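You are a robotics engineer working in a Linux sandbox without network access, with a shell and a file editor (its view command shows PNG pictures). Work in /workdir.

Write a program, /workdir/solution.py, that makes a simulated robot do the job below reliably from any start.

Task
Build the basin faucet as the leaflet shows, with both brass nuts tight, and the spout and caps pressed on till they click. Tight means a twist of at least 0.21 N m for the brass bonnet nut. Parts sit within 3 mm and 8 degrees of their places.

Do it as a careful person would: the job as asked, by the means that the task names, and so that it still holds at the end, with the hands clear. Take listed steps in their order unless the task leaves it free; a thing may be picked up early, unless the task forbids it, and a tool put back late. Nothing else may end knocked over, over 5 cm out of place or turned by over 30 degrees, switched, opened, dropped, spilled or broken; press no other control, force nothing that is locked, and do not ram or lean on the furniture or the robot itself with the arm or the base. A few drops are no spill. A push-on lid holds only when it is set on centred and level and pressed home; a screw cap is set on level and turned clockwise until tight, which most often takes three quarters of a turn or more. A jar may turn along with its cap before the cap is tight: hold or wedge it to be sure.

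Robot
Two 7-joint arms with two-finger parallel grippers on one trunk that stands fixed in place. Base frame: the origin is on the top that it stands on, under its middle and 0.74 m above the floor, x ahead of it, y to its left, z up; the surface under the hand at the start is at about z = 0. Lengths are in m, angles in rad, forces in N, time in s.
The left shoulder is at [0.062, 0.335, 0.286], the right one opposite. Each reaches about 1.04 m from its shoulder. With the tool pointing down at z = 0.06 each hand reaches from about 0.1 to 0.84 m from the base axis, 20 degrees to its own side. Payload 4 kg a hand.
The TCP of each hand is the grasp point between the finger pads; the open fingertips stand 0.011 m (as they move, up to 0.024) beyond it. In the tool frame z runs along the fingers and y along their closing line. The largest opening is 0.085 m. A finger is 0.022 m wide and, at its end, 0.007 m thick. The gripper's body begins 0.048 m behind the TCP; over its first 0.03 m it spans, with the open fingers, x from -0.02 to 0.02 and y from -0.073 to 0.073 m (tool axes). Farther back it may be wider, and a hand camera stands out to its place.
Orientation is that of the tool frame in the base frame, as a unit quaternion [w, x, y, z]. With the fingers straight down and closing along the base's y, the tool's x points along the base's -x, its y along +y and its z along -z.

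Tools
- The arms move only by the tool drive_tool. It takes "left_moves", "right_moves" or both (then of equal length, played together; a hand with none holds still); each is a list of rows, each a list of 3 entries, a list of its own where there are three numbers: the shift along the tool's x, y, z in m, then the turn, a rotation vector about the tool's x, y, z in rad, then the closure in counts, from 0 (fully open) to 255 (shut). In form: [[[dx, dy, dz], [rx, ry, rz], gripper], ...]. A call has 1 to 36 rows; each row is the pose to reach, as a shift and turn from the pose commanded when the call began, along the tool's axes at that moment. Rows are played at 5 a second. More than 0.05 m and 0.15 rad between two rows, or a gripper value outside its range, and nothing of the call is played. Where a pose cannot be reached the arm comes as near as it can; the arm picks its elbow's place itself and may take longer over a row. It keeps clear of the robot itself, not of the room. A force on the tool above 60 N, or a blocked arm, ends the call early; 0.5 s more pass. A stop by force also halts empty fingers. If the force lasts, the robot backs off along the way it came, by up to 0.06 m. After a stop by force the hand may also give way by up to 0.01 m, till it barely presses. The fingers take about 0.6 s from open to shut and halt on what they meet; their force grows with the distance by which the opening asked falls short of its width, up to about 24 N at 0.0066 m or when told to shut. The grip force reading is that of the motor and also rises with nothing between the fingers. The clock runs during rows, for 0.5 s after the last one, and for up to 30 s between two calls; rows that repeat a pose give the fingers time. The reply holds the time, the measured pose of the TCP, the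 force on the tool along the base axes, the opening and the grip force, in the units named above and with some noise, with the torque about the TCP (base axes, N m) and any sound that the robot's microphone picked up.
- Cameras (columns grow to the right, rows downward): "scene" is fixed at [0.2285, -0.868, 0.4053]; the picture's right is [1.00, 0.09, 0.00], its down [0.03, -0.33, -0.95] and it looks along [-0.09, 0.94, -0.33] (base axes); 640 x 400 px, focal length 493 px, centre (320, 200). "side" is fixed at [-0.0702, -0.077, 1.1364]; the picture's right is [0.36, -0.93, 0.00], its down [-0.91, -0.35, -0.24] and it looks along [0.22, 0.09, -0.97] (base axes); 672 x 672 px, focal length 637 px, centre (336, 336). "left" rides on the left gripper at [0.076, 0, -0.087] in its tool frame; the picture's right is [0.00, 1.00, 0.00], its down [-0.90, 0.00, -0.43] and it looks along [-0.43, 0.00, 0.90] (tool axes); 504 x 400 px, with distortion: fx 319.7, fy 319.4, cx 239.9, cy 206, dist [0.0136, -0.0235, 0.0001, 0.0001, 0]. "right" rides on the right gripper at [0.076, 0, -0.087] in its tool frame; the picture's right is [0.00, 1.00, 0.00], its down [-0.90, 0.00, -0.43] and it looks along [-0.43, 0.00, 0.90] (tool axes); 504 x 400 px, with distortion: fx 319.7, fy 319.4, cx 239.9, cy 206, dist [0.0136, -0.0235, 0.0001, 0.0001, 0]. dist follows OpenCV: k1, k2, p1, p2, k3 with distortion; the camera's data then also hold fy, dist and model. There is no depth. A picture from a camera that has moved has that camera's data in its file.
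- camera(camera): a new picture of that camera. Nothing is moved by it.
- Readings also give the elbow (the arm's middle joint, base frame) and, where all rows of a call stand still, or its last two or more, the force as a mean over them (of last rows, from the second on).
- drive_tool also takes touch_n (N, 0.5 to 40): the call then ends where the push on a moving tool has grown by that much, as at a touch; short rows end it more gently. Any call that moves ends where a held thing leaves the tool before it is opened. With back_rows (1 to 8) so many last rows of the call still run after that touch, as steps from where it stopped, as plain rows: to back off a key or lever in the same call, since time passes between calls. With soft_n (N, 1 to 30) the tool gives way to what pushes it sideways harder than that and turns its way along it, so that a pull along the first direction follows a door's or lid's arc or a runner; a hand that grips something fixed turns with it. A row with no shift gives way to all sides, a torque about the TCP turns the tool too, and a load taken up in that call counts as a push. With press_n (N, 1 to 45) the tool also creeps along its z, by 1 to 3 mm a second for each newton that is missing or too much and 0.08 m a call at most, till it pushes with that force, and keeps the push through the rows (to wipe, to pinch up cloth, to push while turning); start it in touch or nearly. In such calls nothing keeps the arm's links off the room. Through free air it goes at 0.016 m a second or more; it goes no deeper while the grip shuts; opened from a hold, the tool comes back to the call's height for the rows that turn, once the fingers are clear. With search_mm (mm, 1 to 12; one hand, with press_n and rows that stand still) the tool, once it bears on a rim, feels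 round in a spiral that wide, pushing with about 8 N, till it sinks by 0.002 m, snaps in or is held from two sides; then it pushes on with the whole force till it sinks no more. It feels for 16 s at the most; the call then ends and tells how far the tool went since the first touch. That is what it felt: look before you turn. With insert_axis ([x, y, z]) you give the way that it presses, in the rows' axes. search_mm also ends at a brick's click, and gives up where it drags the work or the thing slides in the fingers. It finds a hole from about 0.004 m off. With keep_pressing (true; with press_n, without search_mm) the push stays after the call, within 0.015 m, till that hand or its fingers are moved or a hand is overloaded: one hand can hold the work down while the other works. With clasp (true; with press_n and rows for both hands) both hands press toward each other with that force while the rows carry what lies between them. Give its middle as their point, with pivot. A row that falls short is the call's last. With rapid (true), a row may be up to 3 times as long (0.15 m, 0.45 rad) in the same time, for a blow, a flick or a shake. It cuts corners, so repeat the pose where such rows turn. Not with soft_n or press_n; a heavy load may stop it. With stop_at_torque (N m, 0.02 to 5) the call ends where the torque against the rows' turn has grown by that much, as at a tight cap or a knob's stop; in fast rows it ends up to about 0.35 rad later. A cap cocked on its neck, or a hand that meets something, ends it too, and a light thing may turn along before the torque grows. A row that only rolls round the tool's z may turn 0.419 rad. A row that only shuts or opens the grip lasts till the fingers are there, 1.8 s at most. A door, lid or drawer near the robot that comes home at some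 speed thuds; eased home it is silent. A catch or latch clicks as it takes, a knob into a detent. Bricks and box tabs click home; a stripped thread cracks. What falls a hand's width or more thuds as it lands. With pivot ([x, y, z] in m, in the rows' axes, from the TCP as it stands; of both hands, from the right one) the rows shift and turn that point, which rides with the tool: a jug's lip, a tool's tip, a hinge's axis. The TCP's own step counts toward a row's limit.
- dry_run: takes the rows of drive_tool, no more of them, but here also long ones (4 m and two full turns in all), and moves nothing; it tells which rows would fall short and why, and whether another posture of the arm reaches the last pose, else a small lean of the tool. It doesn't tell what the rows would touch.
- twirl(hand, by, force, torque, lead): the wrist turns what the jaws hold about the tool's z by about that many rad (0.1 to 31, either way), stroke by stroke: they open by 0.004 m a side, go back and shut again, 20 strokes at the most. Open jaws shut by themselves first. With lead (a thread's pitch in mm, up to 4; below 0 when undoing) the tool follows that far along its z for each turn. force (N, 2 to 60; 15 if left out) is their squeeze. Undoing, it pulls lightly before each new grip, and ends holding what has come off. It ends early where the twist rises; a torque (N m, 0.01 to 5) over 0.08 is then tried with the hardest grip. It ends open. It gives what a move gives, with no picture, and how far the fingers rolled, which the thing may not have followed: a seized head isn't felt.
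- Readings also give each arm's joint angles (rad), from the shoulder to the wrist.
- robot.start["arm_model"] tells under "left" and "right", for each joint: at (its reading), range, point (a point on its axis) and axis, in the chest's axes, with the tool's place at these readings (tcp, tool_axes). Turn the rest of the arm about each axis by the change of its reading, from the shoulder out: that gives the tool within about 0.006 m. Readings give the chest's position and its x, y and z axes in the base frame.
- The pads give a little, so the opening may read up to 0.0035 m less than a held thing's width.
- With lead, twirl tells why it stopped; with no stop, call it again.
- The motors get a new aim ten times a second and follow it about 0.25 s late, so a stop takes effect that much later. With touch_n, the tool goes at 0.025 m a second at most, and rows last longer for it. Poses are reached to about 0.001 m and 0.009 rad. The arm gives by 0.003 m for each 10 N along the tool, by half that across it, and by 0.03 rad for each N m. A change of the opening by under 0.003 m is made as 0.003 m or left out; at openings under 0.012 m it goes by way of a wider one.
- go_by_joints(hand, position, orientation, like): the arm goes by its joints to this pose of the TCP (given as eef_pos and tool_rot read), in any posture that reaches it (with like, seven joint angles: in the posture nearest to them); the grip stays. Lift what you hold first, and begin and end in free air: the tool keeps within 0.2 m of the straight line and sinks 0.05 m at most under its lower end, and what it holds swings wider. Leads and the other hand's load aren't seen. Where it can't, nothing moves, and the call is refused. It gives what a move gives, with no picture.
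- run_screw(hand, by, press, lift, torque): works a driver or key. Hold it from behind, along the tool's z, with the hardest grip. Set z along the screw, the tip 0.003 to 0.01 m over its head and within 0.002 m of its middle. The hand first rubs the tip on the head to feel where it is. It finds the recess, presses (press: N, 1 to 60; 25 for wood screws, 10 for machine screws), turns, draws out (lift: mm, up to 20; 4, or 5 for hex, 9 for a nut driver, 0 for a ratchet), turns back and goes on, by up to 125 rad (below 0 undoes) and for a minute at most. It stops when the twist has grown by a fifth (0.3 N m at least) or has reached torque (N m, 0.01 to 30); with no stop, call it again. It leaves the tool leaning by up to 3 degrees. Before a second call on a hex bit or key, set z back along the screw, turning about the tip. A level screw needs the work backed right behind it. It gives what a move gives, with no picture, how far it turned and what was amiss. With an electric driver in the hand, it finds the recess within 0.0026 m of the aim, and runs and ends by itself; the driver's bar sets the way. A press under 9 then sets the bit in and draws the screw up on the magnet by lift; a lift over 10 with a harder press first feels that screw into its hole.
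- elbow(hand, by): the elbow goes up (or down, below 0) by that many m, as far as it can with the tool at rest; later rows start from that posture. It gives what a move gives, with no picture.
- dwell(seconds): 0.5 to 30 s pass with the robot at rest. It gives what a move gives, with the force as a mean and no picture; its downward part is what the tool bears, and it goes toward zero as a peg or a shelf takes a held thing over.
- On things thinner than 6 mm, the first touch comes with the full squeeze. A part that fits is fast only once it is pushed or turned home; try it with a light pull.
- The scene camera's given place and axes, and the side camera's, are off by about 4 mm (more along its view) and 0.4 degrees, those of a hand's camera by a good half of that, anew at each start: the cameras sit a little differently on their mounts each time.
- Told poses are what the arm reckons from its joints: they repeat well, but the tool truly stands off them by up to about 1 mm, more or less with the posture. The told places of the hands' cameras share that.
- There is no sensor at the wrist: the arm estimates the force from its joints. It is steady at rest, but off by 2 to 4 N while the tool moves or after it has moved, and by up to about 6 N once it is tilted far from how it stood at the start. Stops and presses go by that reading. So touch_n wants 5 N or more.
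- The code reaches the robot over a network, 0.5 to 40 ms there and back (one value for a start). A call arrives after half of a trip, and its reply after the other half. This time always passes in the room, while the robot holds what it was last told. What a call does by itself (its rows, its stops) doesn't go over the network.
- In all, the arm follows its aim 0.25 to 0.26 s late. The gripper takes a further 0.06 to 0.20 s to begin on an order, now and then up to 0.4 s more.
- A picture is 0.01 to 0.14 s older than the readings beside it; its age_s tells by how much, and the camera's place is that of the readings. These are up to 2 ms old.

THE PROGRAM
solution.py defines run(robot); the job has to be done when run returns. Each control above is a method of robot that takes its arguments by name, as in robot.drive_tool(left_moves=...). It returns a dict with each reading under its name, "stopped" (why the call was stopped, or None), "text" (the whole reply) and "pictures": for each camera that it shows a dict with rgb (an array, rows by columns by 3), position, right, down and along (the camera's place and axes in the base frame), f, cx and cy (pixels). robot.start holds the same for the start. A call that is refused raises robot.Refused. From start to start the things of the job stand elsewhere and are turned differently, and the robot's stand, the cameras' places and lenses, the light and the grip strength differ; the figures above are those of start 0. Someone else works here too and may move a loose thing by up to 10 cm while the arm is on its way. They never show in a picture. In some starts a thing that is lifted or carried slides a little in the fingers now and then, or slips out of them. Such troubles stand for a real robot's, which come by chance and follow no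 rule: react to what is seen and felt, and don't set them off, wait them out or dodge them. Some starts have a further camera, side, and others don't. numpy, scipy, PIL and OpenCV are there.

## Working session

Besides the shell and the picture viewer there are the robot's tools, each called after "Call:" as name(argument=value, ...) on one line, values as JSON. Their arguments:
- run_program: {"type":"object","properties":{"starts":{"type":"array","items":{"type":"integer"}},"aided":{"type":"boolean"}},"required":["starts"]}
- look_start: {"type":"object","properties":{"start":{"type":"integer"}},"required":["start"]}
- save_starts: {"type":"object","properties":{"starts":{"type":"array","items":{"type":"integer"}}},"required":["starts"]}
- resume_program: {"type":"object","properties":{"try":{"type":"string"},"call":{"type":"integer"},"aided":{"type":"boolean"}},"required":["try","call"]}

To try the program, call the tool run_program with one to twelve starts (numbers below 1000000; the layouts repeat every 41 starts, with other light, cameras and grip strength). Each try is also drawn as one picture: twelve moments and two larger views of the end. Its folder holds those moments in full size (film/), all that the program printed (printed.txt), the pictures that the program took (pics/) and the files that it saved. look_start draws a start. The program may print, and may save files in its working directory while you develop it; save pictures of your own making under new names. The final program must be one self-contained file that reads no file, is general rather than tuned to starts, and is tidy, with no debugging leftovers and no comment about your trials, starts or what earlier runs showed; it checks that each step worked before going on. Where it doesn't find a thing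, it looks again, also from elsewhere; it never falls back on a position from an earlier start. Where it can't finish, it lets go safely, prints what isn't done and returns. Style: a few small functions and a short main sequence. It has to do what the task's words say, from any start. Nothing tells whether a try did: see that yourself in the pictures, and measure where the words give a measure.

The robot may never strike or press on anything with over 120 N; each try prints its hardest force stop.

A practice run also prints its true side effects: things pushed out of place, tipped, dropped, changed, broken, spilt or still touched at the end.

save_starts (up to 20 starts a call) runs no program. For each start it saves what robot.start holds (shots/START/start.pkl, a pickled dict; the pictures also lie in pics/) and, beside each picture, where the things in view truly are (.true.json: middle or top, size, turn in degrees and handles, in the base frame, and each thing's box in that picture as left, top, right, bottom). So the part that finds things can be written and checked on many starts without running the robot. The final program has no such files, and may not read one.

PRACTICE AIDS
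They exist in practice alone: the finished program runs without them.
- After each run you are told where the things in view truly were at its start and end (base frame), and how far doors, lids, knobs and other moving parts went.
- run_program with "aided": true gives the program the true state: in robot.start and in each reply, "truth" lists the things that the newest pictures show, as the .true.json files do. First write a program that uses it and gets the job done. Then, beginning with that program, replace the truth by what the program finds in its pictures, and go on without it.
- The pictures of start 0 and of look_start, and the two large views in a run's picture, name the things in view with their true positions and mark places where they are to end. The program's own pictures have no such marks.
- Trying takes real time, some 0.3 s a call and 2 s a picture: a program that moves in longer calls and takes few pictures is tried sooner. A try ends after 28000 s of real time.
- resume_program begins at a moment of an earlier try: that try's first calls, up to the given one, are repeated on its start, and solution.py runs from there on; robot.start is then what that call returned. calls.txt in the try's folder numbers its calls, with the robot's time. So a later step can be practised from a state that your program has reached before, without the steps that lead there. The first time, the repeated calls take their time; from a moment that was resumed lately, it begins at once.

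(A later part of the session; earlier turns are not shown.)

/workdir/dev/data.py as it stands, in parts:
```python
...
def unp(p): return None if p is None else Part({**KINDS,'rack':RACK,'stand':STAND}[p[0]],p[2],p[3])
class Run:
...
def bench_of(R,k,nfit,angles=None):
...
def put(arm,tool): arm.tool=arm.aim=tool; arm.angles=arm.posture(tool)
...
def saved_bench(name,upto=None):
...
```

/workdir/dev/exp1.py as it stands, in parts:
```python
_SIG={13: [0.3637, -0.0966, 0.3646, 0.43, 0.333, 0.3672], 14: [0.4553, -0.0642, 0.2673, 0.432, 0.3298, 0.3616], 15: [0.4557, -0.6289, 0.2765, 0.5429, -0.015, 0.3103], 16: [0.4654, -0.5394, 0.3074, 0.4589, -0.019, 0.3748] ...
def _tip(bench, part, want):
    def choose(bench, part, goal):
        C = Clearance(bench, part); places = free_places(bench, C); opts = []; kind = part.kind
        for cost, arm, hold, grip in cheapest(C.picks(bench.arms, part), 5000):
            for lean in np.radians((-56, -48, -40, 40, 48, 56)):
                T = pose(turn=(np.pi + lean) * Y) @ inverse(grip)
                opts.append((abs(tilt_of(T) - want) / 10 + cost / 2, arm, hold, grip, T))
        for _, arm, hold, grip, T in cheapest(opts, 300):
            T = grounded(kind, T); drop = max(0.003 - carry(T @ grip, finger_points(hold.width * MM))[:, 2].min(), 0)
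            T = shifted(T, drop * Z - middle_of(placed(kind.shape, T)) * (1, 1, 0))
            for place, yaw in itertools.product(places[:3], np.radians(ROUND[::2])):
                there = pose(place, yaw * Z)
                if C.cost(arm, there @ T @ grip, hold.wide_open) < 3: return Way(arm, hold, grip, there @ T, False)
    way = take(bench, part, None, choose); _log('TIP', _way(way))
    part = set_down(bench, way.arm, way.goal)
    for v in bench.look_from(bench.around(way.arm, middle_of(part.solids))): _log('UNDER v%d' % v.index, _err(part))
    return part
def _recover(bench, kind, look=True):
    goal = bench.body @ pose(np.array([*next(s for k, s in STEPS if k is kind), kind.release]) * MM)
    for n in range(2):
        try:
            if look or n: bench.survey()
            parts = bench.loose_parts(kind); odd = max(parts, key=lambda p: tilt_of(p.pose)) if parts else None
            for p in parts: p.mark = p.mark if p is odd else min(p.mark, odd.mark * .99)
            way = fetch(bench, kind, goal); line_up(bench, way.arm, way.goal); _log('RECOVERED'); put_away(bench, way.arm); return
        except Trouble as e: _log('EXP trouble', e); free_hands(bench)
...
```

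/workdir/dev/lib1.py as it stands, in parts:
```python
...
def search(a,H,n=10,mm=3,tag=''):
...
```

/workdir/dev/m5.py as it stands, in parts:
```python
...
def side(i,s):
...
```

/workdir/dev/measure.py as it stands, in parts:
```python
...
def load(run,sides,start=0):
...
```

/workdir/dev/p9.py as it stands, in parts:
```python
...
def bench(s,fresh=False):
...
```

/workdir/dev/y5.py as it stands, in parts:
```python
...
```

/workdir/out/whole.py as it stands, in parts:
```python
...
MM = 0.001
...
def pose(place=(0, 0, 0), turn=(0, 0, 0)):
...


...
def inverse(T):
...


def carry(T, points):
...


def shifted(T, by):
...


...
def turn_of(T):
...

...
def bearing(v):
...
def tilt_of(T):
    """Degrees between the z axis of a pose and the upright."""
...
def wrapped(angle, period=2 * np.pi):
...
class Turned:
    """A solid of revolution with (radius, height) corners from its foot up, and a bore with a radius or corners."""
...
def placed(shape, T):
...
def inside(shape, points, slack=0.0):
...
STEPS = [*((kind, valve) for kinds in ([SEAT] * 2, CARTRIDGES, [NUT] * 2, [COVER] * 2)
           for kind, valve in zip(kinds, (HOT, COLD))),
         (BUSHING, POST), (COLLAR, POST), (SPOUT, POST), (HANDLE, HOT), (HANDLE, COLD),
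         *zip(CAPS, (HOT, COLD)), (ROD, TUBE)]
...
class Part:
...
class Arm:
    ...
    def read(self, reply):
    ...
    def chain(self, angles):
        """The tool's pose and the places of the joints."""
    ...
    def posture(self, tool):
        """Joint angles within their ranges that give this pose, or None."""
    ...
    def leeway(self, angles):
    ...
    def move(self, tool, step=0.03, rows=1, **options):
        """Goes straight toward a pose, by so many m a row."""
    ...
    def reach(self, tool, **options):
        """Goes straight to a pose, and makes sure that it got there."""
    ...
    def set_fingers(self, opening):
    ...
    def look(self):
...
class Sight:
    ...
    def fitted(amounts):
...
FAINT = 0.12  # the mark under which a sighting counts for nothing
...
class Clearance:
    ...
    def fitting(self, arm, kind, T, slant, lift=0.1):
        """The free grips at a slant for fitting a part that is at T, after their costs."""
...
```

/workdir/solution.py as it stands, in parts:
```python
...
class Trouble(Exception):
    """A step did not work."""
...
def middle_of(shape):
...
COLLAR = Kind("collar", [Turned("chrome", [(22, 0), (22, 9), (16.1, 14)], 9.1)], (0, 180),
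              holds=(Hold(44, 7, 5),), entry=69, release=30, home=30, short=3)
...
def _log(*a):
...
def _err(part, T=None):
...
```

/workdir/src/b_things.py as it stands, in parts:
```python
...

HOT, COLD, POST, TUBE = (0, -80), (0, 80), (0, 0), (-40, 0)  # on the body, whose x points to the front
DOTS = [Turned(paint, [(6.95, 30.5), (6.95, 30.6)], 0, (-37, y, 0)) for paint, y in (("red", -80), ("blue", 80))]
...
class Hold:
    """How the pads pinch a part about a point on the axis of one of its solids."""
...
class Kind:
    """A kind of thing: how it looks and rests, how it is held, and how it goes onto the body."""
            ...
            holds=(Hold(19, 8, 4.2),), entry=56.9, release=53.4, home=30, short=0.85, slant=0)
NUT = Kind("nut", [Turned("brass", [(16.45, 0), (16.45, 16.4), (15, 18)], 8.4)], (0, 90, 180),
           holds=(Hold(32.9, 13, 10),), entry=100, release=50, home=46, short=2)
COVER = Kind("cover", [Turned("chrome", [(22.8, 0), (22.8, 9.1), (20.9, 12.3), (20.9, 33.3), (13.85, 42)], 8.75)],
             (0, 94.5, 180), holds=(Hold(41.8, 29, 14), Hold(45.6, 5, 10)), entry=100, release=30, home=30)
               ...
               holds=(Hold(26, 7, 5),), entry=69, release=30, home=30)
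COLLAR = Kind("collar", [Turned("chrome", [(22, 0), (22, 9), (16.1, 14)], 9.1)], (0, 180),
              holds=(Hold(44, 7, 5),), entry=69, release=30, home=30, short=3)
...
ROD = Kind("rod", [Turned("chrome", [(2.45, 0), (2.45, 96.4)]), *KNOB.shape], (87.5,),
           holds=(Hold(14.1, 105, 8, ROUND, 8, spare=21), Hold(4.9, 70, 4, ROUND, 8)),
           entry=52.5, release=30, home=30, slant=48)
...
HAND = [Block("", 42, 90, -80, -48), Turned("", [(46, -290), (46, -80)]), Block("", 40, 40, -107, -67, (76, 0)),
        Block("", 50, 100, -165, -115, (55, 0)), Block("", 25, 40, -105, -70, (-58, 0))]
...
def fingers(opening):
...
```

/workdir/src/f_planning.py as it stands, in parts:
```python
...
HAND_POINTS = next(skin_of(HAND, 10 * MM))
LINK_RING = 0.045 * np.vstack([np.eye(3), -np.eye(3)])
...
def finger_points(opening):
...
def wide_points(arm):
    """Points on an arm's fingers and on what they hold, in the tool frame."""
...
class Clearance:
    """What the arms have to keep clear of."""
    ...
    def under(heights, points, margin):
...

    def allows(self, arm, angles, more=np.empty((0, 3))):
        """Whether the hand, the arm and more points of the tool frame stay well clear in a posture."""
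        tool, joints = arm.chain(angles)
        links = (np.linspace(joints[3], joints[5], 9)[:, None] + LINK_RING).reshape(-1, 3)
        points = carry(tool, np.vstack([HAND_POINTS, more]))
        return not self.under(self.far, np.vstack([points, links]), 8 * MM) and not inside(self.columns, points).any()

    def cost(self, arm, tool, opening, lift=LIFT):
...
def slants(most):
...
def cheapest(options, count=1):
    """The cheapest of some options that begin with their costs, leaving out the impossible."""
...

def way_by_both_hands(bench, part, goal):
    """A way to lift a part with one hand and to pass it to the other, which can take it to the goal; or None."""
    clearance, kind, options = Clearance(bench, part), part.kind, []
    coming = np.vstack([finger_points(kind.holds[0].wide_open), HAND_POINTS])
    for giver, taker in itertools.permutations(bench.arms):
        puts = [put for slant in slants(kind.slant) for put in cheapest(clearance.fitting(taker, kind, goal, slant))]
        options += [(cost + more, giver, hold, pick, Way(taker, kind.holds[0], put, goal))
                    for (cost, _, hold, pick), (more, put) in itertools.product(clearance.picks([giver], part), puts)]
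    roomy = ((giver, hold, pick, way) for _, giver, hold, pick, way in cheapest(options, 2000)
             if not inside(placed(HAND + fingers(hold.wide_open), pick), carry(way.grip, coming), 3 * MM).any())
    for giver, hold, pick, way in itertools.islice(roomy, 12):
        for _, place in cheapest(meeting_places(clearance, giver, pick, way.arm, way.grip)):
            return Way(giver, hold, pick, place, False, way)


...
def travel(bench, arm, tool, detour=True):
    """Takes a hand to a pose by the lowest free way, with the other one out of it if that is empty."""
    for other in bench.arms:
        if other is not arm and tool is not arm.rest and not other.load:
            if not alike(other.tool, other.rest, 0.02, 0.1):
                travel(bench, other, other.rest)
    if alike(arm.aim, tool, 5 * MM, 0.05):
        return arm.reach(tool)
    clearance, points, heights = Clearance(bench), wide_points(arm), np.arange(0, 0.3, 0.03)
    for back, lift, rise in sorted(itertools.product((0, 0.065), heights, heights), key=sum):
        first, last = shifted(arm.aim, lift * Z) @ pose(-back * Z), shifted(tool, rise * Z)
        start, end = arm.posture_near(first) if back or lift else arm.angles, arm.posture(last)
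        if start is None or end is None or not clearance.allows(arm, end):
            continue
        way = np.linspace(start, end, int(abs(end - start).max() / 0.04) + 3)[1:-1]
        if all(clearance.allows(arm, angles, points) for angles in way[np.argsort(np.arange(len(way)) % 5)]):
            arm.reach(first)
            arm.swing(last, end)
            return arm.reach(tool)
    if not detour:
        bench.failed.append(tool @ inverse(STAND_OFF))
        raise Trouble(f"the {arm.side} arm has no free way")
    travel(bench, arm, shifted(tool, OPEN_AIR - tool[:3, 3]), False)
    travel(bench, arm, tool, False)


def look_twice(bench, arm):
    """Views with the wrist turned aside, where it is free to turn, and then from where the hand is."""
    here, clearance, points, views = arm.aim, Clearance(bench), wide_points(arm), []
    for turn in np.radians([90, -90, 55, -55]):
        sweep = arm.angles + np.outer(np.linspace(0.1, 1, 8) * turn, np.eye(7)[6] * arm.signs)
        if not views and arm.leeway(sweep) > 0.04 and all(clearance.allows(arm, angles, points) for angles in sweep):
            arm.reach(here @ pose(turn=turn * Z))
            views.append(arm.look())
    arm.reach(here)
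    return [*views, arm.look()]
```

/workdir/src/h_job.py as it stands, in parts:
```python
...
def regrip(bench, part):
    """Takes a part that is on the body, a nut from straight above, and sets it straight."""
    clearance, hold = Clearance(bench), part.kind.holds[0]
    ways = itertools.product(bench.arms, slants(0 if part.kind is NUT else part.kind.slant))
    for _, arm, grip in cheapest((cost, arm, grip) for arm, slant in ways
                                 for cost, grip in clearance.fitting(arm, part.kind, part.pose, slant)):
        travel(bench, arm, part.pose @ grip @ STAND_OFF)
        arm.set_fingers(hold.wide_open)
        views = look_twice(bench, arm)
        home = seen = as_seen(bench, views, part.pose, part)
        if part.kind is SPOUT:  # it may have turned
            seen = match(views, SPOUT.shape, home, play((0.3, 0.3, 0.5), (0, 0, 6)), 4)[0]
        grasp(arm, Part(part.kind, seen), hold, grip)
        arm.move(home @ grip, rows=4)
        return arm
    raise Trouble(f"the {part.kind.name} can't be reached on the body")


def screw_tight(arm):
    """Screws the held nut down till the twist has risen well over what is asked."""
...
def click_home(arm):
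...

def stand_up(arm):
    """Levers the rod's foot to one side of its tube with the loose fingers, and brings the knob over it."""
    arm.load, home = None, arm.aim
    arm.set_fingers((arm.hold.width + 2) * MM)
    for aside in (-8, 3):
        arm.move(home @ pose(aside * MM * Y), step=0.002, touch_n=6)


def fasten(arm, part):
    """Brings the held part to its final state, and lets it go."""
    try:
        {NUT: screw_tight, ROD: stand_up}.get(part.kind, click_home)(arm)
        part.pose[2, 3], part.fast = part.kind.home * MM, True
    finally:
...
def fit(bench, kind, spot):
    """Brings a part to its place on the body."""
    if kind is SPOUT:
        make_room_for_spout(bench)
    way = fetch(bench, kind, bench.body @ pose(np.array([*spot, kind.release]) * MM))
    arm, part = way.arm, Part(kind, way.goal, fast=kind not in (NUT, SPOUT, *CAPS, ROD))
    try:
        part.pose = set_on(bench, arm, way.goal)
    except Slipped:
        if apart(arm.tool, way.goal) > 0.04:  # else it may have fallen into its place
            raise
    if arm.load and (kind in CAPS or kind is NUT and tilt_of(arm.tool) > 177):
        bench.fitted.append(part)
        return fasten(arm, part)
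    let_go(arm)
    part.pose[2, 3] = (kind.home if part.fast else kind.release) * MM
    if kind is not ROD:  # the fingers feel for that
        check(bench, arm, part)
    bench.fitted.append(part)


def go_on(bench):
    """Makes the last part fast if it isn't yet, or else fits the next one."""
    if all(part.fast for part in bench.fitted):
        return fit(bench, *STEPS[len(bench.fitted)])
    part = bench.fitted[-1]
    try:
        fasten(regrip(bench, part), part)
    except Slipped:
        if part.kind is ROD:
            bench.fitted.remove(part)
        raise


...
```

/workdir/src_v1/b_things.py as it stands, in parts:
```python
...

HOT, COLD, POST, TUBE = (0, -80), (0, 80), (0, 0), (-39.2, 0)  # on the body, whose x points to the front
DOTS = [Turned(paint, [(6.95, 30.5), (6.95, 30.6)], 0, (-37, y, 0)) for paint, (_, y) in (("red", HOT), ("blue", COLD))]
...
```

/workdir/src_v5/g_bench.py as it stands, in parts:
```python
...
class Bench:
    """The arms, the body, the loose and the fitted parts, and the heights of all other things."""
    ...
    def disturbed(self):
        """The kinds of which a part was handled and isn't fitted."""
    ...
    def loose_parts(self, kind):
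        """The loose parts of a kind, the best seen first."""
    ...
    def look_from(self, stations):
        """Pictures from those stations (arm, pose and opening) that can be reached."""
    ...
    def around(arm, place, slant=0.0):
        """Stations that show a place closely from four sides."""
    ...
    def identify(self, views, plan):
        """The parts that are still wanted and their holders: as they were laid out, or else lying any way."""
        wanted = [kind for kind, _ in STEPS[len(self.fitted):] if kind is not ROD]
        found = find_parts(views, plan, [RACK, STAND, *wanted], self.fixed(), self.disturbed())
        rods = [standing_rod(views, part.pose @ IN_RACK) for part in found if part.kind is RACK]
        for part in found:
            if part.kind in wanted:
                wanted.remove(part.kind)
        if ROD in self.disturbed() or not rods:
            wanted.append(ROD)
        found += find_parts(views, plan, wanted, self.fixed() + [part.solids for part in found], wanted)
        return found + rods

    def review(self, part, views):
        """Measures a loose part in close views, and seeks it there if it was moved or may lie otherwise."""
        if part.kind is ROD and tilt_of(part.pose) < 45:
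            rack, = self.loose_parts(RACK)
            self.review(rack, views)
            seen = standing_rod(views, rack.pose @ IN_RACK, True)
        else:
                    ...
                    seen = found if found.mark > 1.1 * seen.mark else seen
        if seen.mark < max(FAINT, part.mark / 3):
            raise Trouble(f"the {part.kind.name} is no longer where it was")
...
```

```bash
cd /workdir/dev; cat > z1.py <<'E'
import re,glob,collections,pickle,numpy as np
M=collections.defaultdict(list)
for f in sorted(glob.glob('/workdir/runs/02[345]_start*/log.txt')):
    L=open(f).read().split('\n'); last=None
    try: V=pickle.load(open(f.replace('log.txt','views.pkl'),'rb'))['views']
    except Exception: continue
    for l in L:
        m=re.search(r'sighted (.*?) \[.*tilt (\d+) mark ([\d.]+)',l)
        if m: last=(last or [])+[(float(m[3]),m[1],int(m[2]))]
        m=re.search(r'standing_rod= \[.*?\] ([\d.]+)',l)
        if m: last=[(float(m[1]),'knob',0)]
        m=re.search(r'review= v(\d+)',l)
        if m and last:
            b=max(last); p=V[int(m[1])]['part']
            if b[1]=='rack' : last=None; continue
            M[b[1],b[2]//45*45].append(b[0]/p[3]); last=None
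for k,v in sorted(M.items()): print(k,len(v),np.round(np.sort(v)[:6],2),round(np.median(v),2))
E
python z1.py
```

```text
('blue cap', 0) 14 [0.75 0.82 0.89 0.94 0.94 0.95] 1.04
('blue cap', 180) 1 [1.07] 1.07
('blue cartridge', 0) 16 [0.68 0.68 0.87 1.06 1.09 1.11] 1.21
('blue cartridge', 90) 3 [1.06 1.29 1.48] 1.29
('bushing', 0) 17 [0.49 0.75 0.75 0.83 0.86 0.91] 1.25
('collar', 0) 15 [0.44 0.98 0.98 1.   1.06 1.06] 1.07
('cover', 0) 30 [0.96 0.97 0.99 0.99 0.99 1.  ] 1.07
('cover', 90) 2 [1.33 1.7 ] 1.51
('handle', 0) 27 [0.92 0.94 0.95 0.95 1.01 1.02] 1.19
('handle', 180) 1 [0.95] 0.95
('knob', 0) 18 [0.88 0.9  1.03 1.07 1.08 1.2 ] 1.48
('nut', 0) 29 [0.68 0.83 0.84 0.85 0.85 0.85] 0.94
('nut', 180) 3 [0.87 0.88 0.89] 0.88
('red cap', 0) 14 [0.67 0.72 0.88 0.88 0.9  0.97] 1.0
('red cap', 180) 3 [1.21 1.22 1.35] 1.22
('red cartridge', 0) 19 [0.81 0.89 0.95 0.99 1.   1.06] 1.16
('red cartridge', 90) 1 [1.05] 1.05
('rod', 45) 2 [0.88 0.96] 0.92
('seat', 0) 33 [0.98 0.99 1.   1.   1.03 1.06] 1.14
('seat', 90) 3 [0.9  1.19 1.92] 1.19
('spout', 45) 2 [1.15 1.35] 1.25
('spout', 90) 11 [0.88 0.92 0.96 1.03 1.05 1.14] 1.14
```

```bash
cd /workdir; cat > /tmp/e.py <<'E'
import sys; sys.path.insert(0,'tools'); from sub import sub
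b,f,g,h='src/b_things.py','src/f_planning.py','src/g_bench.py','src/h_job.py'
sub(b,"(0, 0), (-40, 0)  #","(0, 0), (-39.2, 0)  #")
sub(b,'''NUT = Kind("nut", [Turned("brass", [(16.45, 0), (16.45, 16.4), (15, 18)], 8.4)], (0, 90, 180),
           holds=(Hold(32.9, 13, 10),), entry=100''','''NUT = Kind("nut", [Turned("brass", [(16.45, 0), (16.45, 16.4), (15, 18)],
                          [(13.7, 0), (13.7, 15), (8.4, 15.1), (8.4, 18)])],
           (0, 90, 180), holds=(Hold(32.9, 13, 10),), entry=100''')
sub(b,"9.1)], (0, 180),","9.1)], (0, 90, 180),")
sub(g,"if seen.mark < max(FAINT, part.mark / 3):","if seen.mark < np.clip(part.mark / 2, FAINT, 0.3):")
sub(f,'''    def allows(self, arm, angles, more=np.empty((0, 3))):
        """Whether the hand, the arm and more points of the tool frame stay well clear in a posture."""
        tool, joints = arm.chain(angles)
        links = (np.linspace(joints[3], joints[5], 9)[:, None] + LINK_RING).reshape(-1, 3)
        points = carry(tool, np.vstack([HAND_POINTS, more]))
        return not self.under(self.far, np.vstack([points, links]), 8 * MM) and not inside(self.columns, points).any()
''','''    def allows(self, arm, angles, more=np.empty((0, 3)), closely=False):
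        """Whether the hand, the arm and more points of the tool frame stay well clear in a posture, or just clear."""
        tool, joints = arm.chain(angles)
        links = (np.linspace(joints[3], joints[5], 9)[:, None] + LINK_RING).reshape(-1, 3)
        points = carry(tool, np.vstack([HAND_POINTS, more]))
        if closely:
            return not self.under(self.near, np.vstack([points, links]), 0)
        return not self.under(self.far, np.vstack([points, links]), 8 * MM) and not inside(self.columns, points).any()

    def allows_way(self, arm, start, end, more):
        """Whether the way between two postures is free; an arm that is close to something may leave it closely."""
        way = np.linspace(start, end, int(abs(end - start).max() / 0.04) + 3)[1:-1]
        leaving = 0 if self.allows(arm, arm.angles) else 4
        return all(self.allows(arm, way[k], more, k < leaving) for k in np.argsort(np.arange(len(way)) % 5))
''')
sub(f,'''        way = np.linspace(start, end, int(abs(end - start).max() / 0.04) + 3)[1:-1]
        if all(clearance.allows(arm, angles, points) for angles in way[np.argsort(np.arange(len(way)) % 5)]):
''','''        if clearance.allows_way(arm, start, end, points):
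''')
sub(f,'''def way_by_both_hands(bench, part, goal):''','''def room_for_both(hold, pick, way):
    """Whether two hands have room on one part: as the taker comes, as both hold it, and as the giver leaves."""
    stages = ((hold.width * MM, way.hold.wide_open, 2 * MM), (hold.width * MM, way.hold.width * MM, -MM),
              (hold.wide_open, way.hold.width * MM, 2 * MM))
    return not any(inside(placed(HAND + fingers(giving), pick),
                          carry(way.grip, np.vstack([finger_points(taking), HAND_POINTS])), gap).any()
                   for giving, taking, gap in stages)


def way_by_both_hands(bench, part, goal):''')
sub(f,'''    coming = np.vstack([finger_points(kind.holds[0].wide_open), HAND_POINTS])
    for giver''','''    for giver''')
sub(f,'''    roomy = ((giver, hold, pick, way) for _, giver, hold, pick, way in cheapest(options, 2000)
             if not inside(placed(HAND + fingers(hold.wide_open), pick), carry(way.grip, coming), 3 * MM).any())
    for giver, hold, pick, way in itertools.islice(roomy, 12):''','''    roomy = (option for option in cheapest(options, 2000) if room_for_both(*option[2:]))
    for _, giver, hold, pick, way in itertools.islice(roomy, 12):''')
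sub(f,'''def look_twice(bench, arm):
    """Views with the wrist turned aside, where it is free to turn, and then from where the hand is."""
    here, clearance, points, views = arm.aim, Clearance(bench), wide_points(arm), []
    for turn in np.radians([90, -90, 55, -55]):
        sweep = arm.angles + np.outer(np.linspace(0.1, 1, 8) * turn, np.eye(7)[6] * arm.signs)
        if not views and arm.leeway(sweep) > 0.04 and all(clearance.allows(arm, angles, points) for angles in sweep):
            arm.reach(here @ pose(turn=turn * Z))
            views.append(arm.look())
    arm.reach(here)''','''def turn_wrist(bench, arm, *points):
    """Turns the wrist by a right angle or most of one, if the hand and more points have room; tells whether."""
    clearance = Clearance(bench)
    for turn in np.radians([90, -90, 55, -55]):
        sweep = arm.angles + np.outer(np.linspace(0.1, 1, 8) * turn, np.eye(7)[6] * arm.signs)
        if arm.leeway(sweep) > 0.04 and all(clearance.allows(arm, angles, *points) for angles in sweep):
            arm.reach(arm.aim @ pose(turn=turn * Z))
            return True
    return False


def look_twice(bench, arm):
    """Views with the wrist turned aside, where it is free to turn, and then from where the hand is."""
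    here = arm.aim
    views = [arm.look()] if turn_wrist(bench, arm, wide_points(arm)) else []
    arm.reach(here)''')
sub(h,'''    """Takes a part that is on the body, a nut from straight above, and sets it straight."""''','''    """Takes a part that is on the body, from as straight above as it needs, and sets it straight."""''')
sub(h,"slants(0 if part.kind is NUT else part.kind.slant))","slants({NUT: 0, ROD: 8}.get(part.kind, part.kind.slant)))")
sub(h,'''def stand_up(arm):
    """Levers the rod's foot to one side of its tube with the loose fingers, and brings the knob over it."""
    arm.load, home = None, arm.aim
    arm.set_fingers((arm.hold.width + 2) * MM)
    for aside in (-8, 3):
        arm.move(home @ pose(aside * MM * Y), step=0.002, touch_n=6)


def fasten(arm, part):
    """Brings the held part to its final state, and lets it go."""
    try:
        {NUT: screw_tight, ROD: stand_up}.get(part.kind, click_home)(arm)
''','''def stand_up(bench, arm):
    """Pinches the held rod again crosswise, above the spout's top: each pinch takes out its lean one way."""
    arm.load = None
    arm.set_fingers(arm.hold.wide_open)
    arm.reach(shifted(arm.aim, 4.5 * MM * Z))
    if turn_wrist(bench, arm):
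        arm.set_fingers((arm.hold.width - arm.hold.squeeze) * MM)


def fasten(bench, arm, part):
    """Brings the held part to its final state, and lets it go."""
    try:
        if part.kind is NUT:
            screw_tight(arm)
        elif part.kind is ROD:
            stand_up(bench, arm)
        else:
            click_home(arm)
''')
sub(h,"return fasten(arm, part)","return fasten(bench, arm, part)")
sub(h,"fasten(regrip(bench, part), part)","fasten(bench, regrip(bench, part), part)")
E
python /tmp/e.py; cd dev; timeout 300 python y5.py; cat x1.py
```

```text
seat 90 (19, 'table 90') 4.4 s
red cartridge 103 (19.2, 'pass') 2.9 s
blue cartridge 103 (19.2, 'pass') 2.5 s
nut 90 (32.9, 'pass') 1.9 s
nut 180 (32.9, 'pass') 8.9 s
cover 94 (45.6, 'pass') 4.0 s
cover 180 (45.6, 'pass') 11.1 s
bushing 90 (26, 'table 90') 5.7 s
collar 90 (44, 'pass') 1.6 s
collar 180 (44, 'pass') 9.7 s
spout 90 (30, 'pass') 1.4 s
handle 180 (30.5, 'pass') 8.6 s
red cap 90 (20.9, 'table 90') 6.5 s
red cap 180 (20.9, 'pass') 9.9 s
blue cap 90 (20.9, 'table 90') 5.7 s
blue cap 180 (20.9, 'pass') 9.3 s
rod 88 (4.9, 'pass') 2.0 s
from data import *
def check_layout(name):
    R=Run(name); B=bench_of(R,0,0); B.loose=[]
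    idx=[i for i,x in enumerate(R.V) if 'survey' in x['stack'] and x['step']==0][:22]
    idx=[i for k,i in enumerate(idx) if i==k]
    views=[R.view(i) for i in idx]
    t0=time.time()
    table = ROOM.places(np.nonzero(cv2.erode(ROOM.share(views, "table", 0), np.ones((15, 15))) > 0.5))
    plan = Plan(table.min(axis=0) - 0.09, table.max(axis=0) + 0.09, 3 * MM)
    B.loose=B.identify(views,plan); B.other_things=carve(views,B.shapes(),-B.body[:3,0])
    s=int(name.split('start')[1]); T=[t for t in truth(s%41) if t['name'] in NAMES]
    out=[]
    for t in T:
        ps=[p for p in B.loose if p.kind.name==NAMES[t['name']]]
        d=min((np.linalg.norm((middle_of(p.solids)-t['centre'])[:2]) for p in ps),default=9)
        if d>0.006 and not (NAMES[t['name']]=='spout' and d<0.02): out.append('MISS %s %.0f'%(NAMES[t['name']],d*1e3))
    print(name,'L',s%41,'n',len(B.loose),'minmark %.2f'%min(p.mark for p in B.loose),out,'%.0fs'%(time.time()-t0),flush=True)
    pickle.dump(dict(loose=[(p.kind.name,0,p.pose,p.mark) for p in B.loose],other=B.other_things,body=B.body),open(f'/workdir/out/sv_{name}.pkl','wb'))
    for a in B.arms: put(a,a.rest)
    res=[]
    for kind,spot in STEPS:
        goal=B.body@pose(np.array([*spot,kind.release])*MM); parts=B.loose_parts(kind); t0=time.time()
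        if not parts: res.append('NO '+kind.name); continue
        if kind is SPOUT:
            for q in list(B.loose):
                if q.kind in (HANDLE,*CAPS) and B.under_spout()[ROOM.cells(hull_of(q.solids))].any():
                    w=way_by_table(B,q,B.body@pose(.1*Z)); res.append('ASIDE %s %s'%(q.kind.name,w and w.goal[:2,3].round(2)))
                    if w: q.pose=settled(q.kind,w.goal)
        part=parts[0]; w=choose_way(B,part,goal)
        if w is None: res.append('UNREACH %s %s'%(kind.name,(part.pose[:3,3]*1e3).round()))
        elif not w.final and not (kind is SPOUT and w.taker): res.append('%s %s %.0fs'%(kind.name,'both' if w.taker else 'table',time.time()-t0))
        if w and w.hold.solid: res.append('by arm')
        B.loose.remove(part); g=(w.taker.goal if w and w.taker else w.goal if w and w.final else goal).copy(); g[2,3]=kind.home*MM; P=Part(kind,g); B.fitted.append(P)
        if kind in (NUT,SPOUT,ROD):
            C=Clearance(B)
            if not cheapest((c,) for a in B.arms for sl in slants(0 if kind is NUT else kind.slant) for c,_ in C.fitting(a,kind,g,sl)): res.append('NOREGRIP '+kind.name)
    print('    ',res,flush=True)
for n in sys.argv[1:]: check_layout(n)
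```

```bash
cd /workdir/dev; ls ../out/sv_* | wc -l; cat > z2.py <<'E'
from data import *
res=[]
for f in sorted(glob.glob('/workdir/out/sv_*.pkl')):
    name=f.split('sv_')[1][:-4]; R,B,part,goal=saved_bench(name,17) if 0 else (None,)*4
    R=Run(name); B=bench_of(R,0,0); D=pickle.load(open(f,'rb')); B.loose=[unp(p) for p in D['loose'] if p[0] in('rack','stand')]; B.other_things=D['other']
    B.fitted=[Part(k,B.body@pose(np.array([*s,k.home])*MM)) for k,s in STEPS]
    for a in B.arms: put(a,a.rest)
    C=Clearance(B); part=B.fitted[-1]; o='NONE'
    for c,arm,grip in cheapest((c,a,g) for a in B.arms for sl in slants(8) for c,g in C.fitting(a,ROD,part.pose,sl)):
        put(arm,shifted(part.pose@grip,4.5*MM*Z)); t=[]; arm.reach=lambda T:t.append(np.degrees(turn_of(inverse(arm.aim)@T)[2]))
        turn_wrist(B,arm); o='%s sl%.0f y%.0f %s'%(arm.side[0],180-tilt_of(arm.aim),np.degrees(wrapped(bearing(grip[:3,1])-np.pi/2,np.pi)),np.round(t))
    res.append('%d:%s'%(int(name.split('start')[1])%41,o))
print('; '.join(res))
E
timeout 500 python z2.py
```

```text
24
18:r sl0 y60 [90.]; 19:l sl0 y90 [90.]; 20:l sl0 y30 [90.]; 21:l sl0 y-60 [90.]; 22:l sl0 y-30 [90.]; 23:r sl0 y-90 [90.]; 24:r sl0 y15 [90.]; 25:r sl0 y30 [90.]; 26:l sl0 y-30 [90.]; 27:r sl0 y-30 [90.]; 28:l sl0 y-30 [90.]; 29:l sl0 y90 [90.]; 30:l sl0 y-30 [90.]; 31:l sl0 y0 [90.]; 32:l sl0 y0 [90.]; 33:l sl0 y0 [90.]; 34:r sl0 y-90 [90.]; 35:r sl0 y0 [90.]; 36:r sl0 y-90 [90.]; 37:l sl0 y90 [90.]; 38:l sl0 y0 [90.]; 39:l sl0 y90 [90.]; 40:l sl0 y90 [90.]; 0:r sl0 y-90 [90.]
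```

```bash
cd /workdir; cat > /tmp/e.py <<'E'
import sys; sys.path.insert(0,'tools'); from sub import sub
sub('src/g_bench.py',"if ROD in self.disturbed() or not rods:","if ROD in self.disturbed() or all(rod.mark < FAINT for rod in rods):")
s=open('dev/exp1.py').read()
head=s[:s.index('def _recover')].replace("    for v in bench.look_from(bench.around(way.arm, middle_of(part.solids))): _log('UNDER v%d' % v.index, _err(part))\n","")
open('dev/exp2.py','w').write(head+'''
_survey = Bench.survey
def _survey2(bench):
    _survey(bench)
    if bench.surveys == 1:
        st = bench.arms[0].robot.start; me = np.array([*st['right_eef_pos'], *st['left_eef_pos']]); s = min(_SIG, key=lambda s: np.abs(me - _SIG[s]).sum())
        for kind, *tilts in {23: [(ROD, 90)], 18: [(COLLAR, 90)], 20: [(NUT, 90, 180)]}.get(s, []):
            _log('EXP', s); part = bench.loose_parts(kind)[0]
            for want in tilts: part = _tip(bench, part, want)
            raise Trouble('EXP tipped')
Bench.survey = _survey2
''')
E
python /tmp/e.py; tools/build.sh dev; cat dev/exp2.py >> solution.py; python -c "import solution"; cp -r src src_v6
```

```text
1725 solution.py
```

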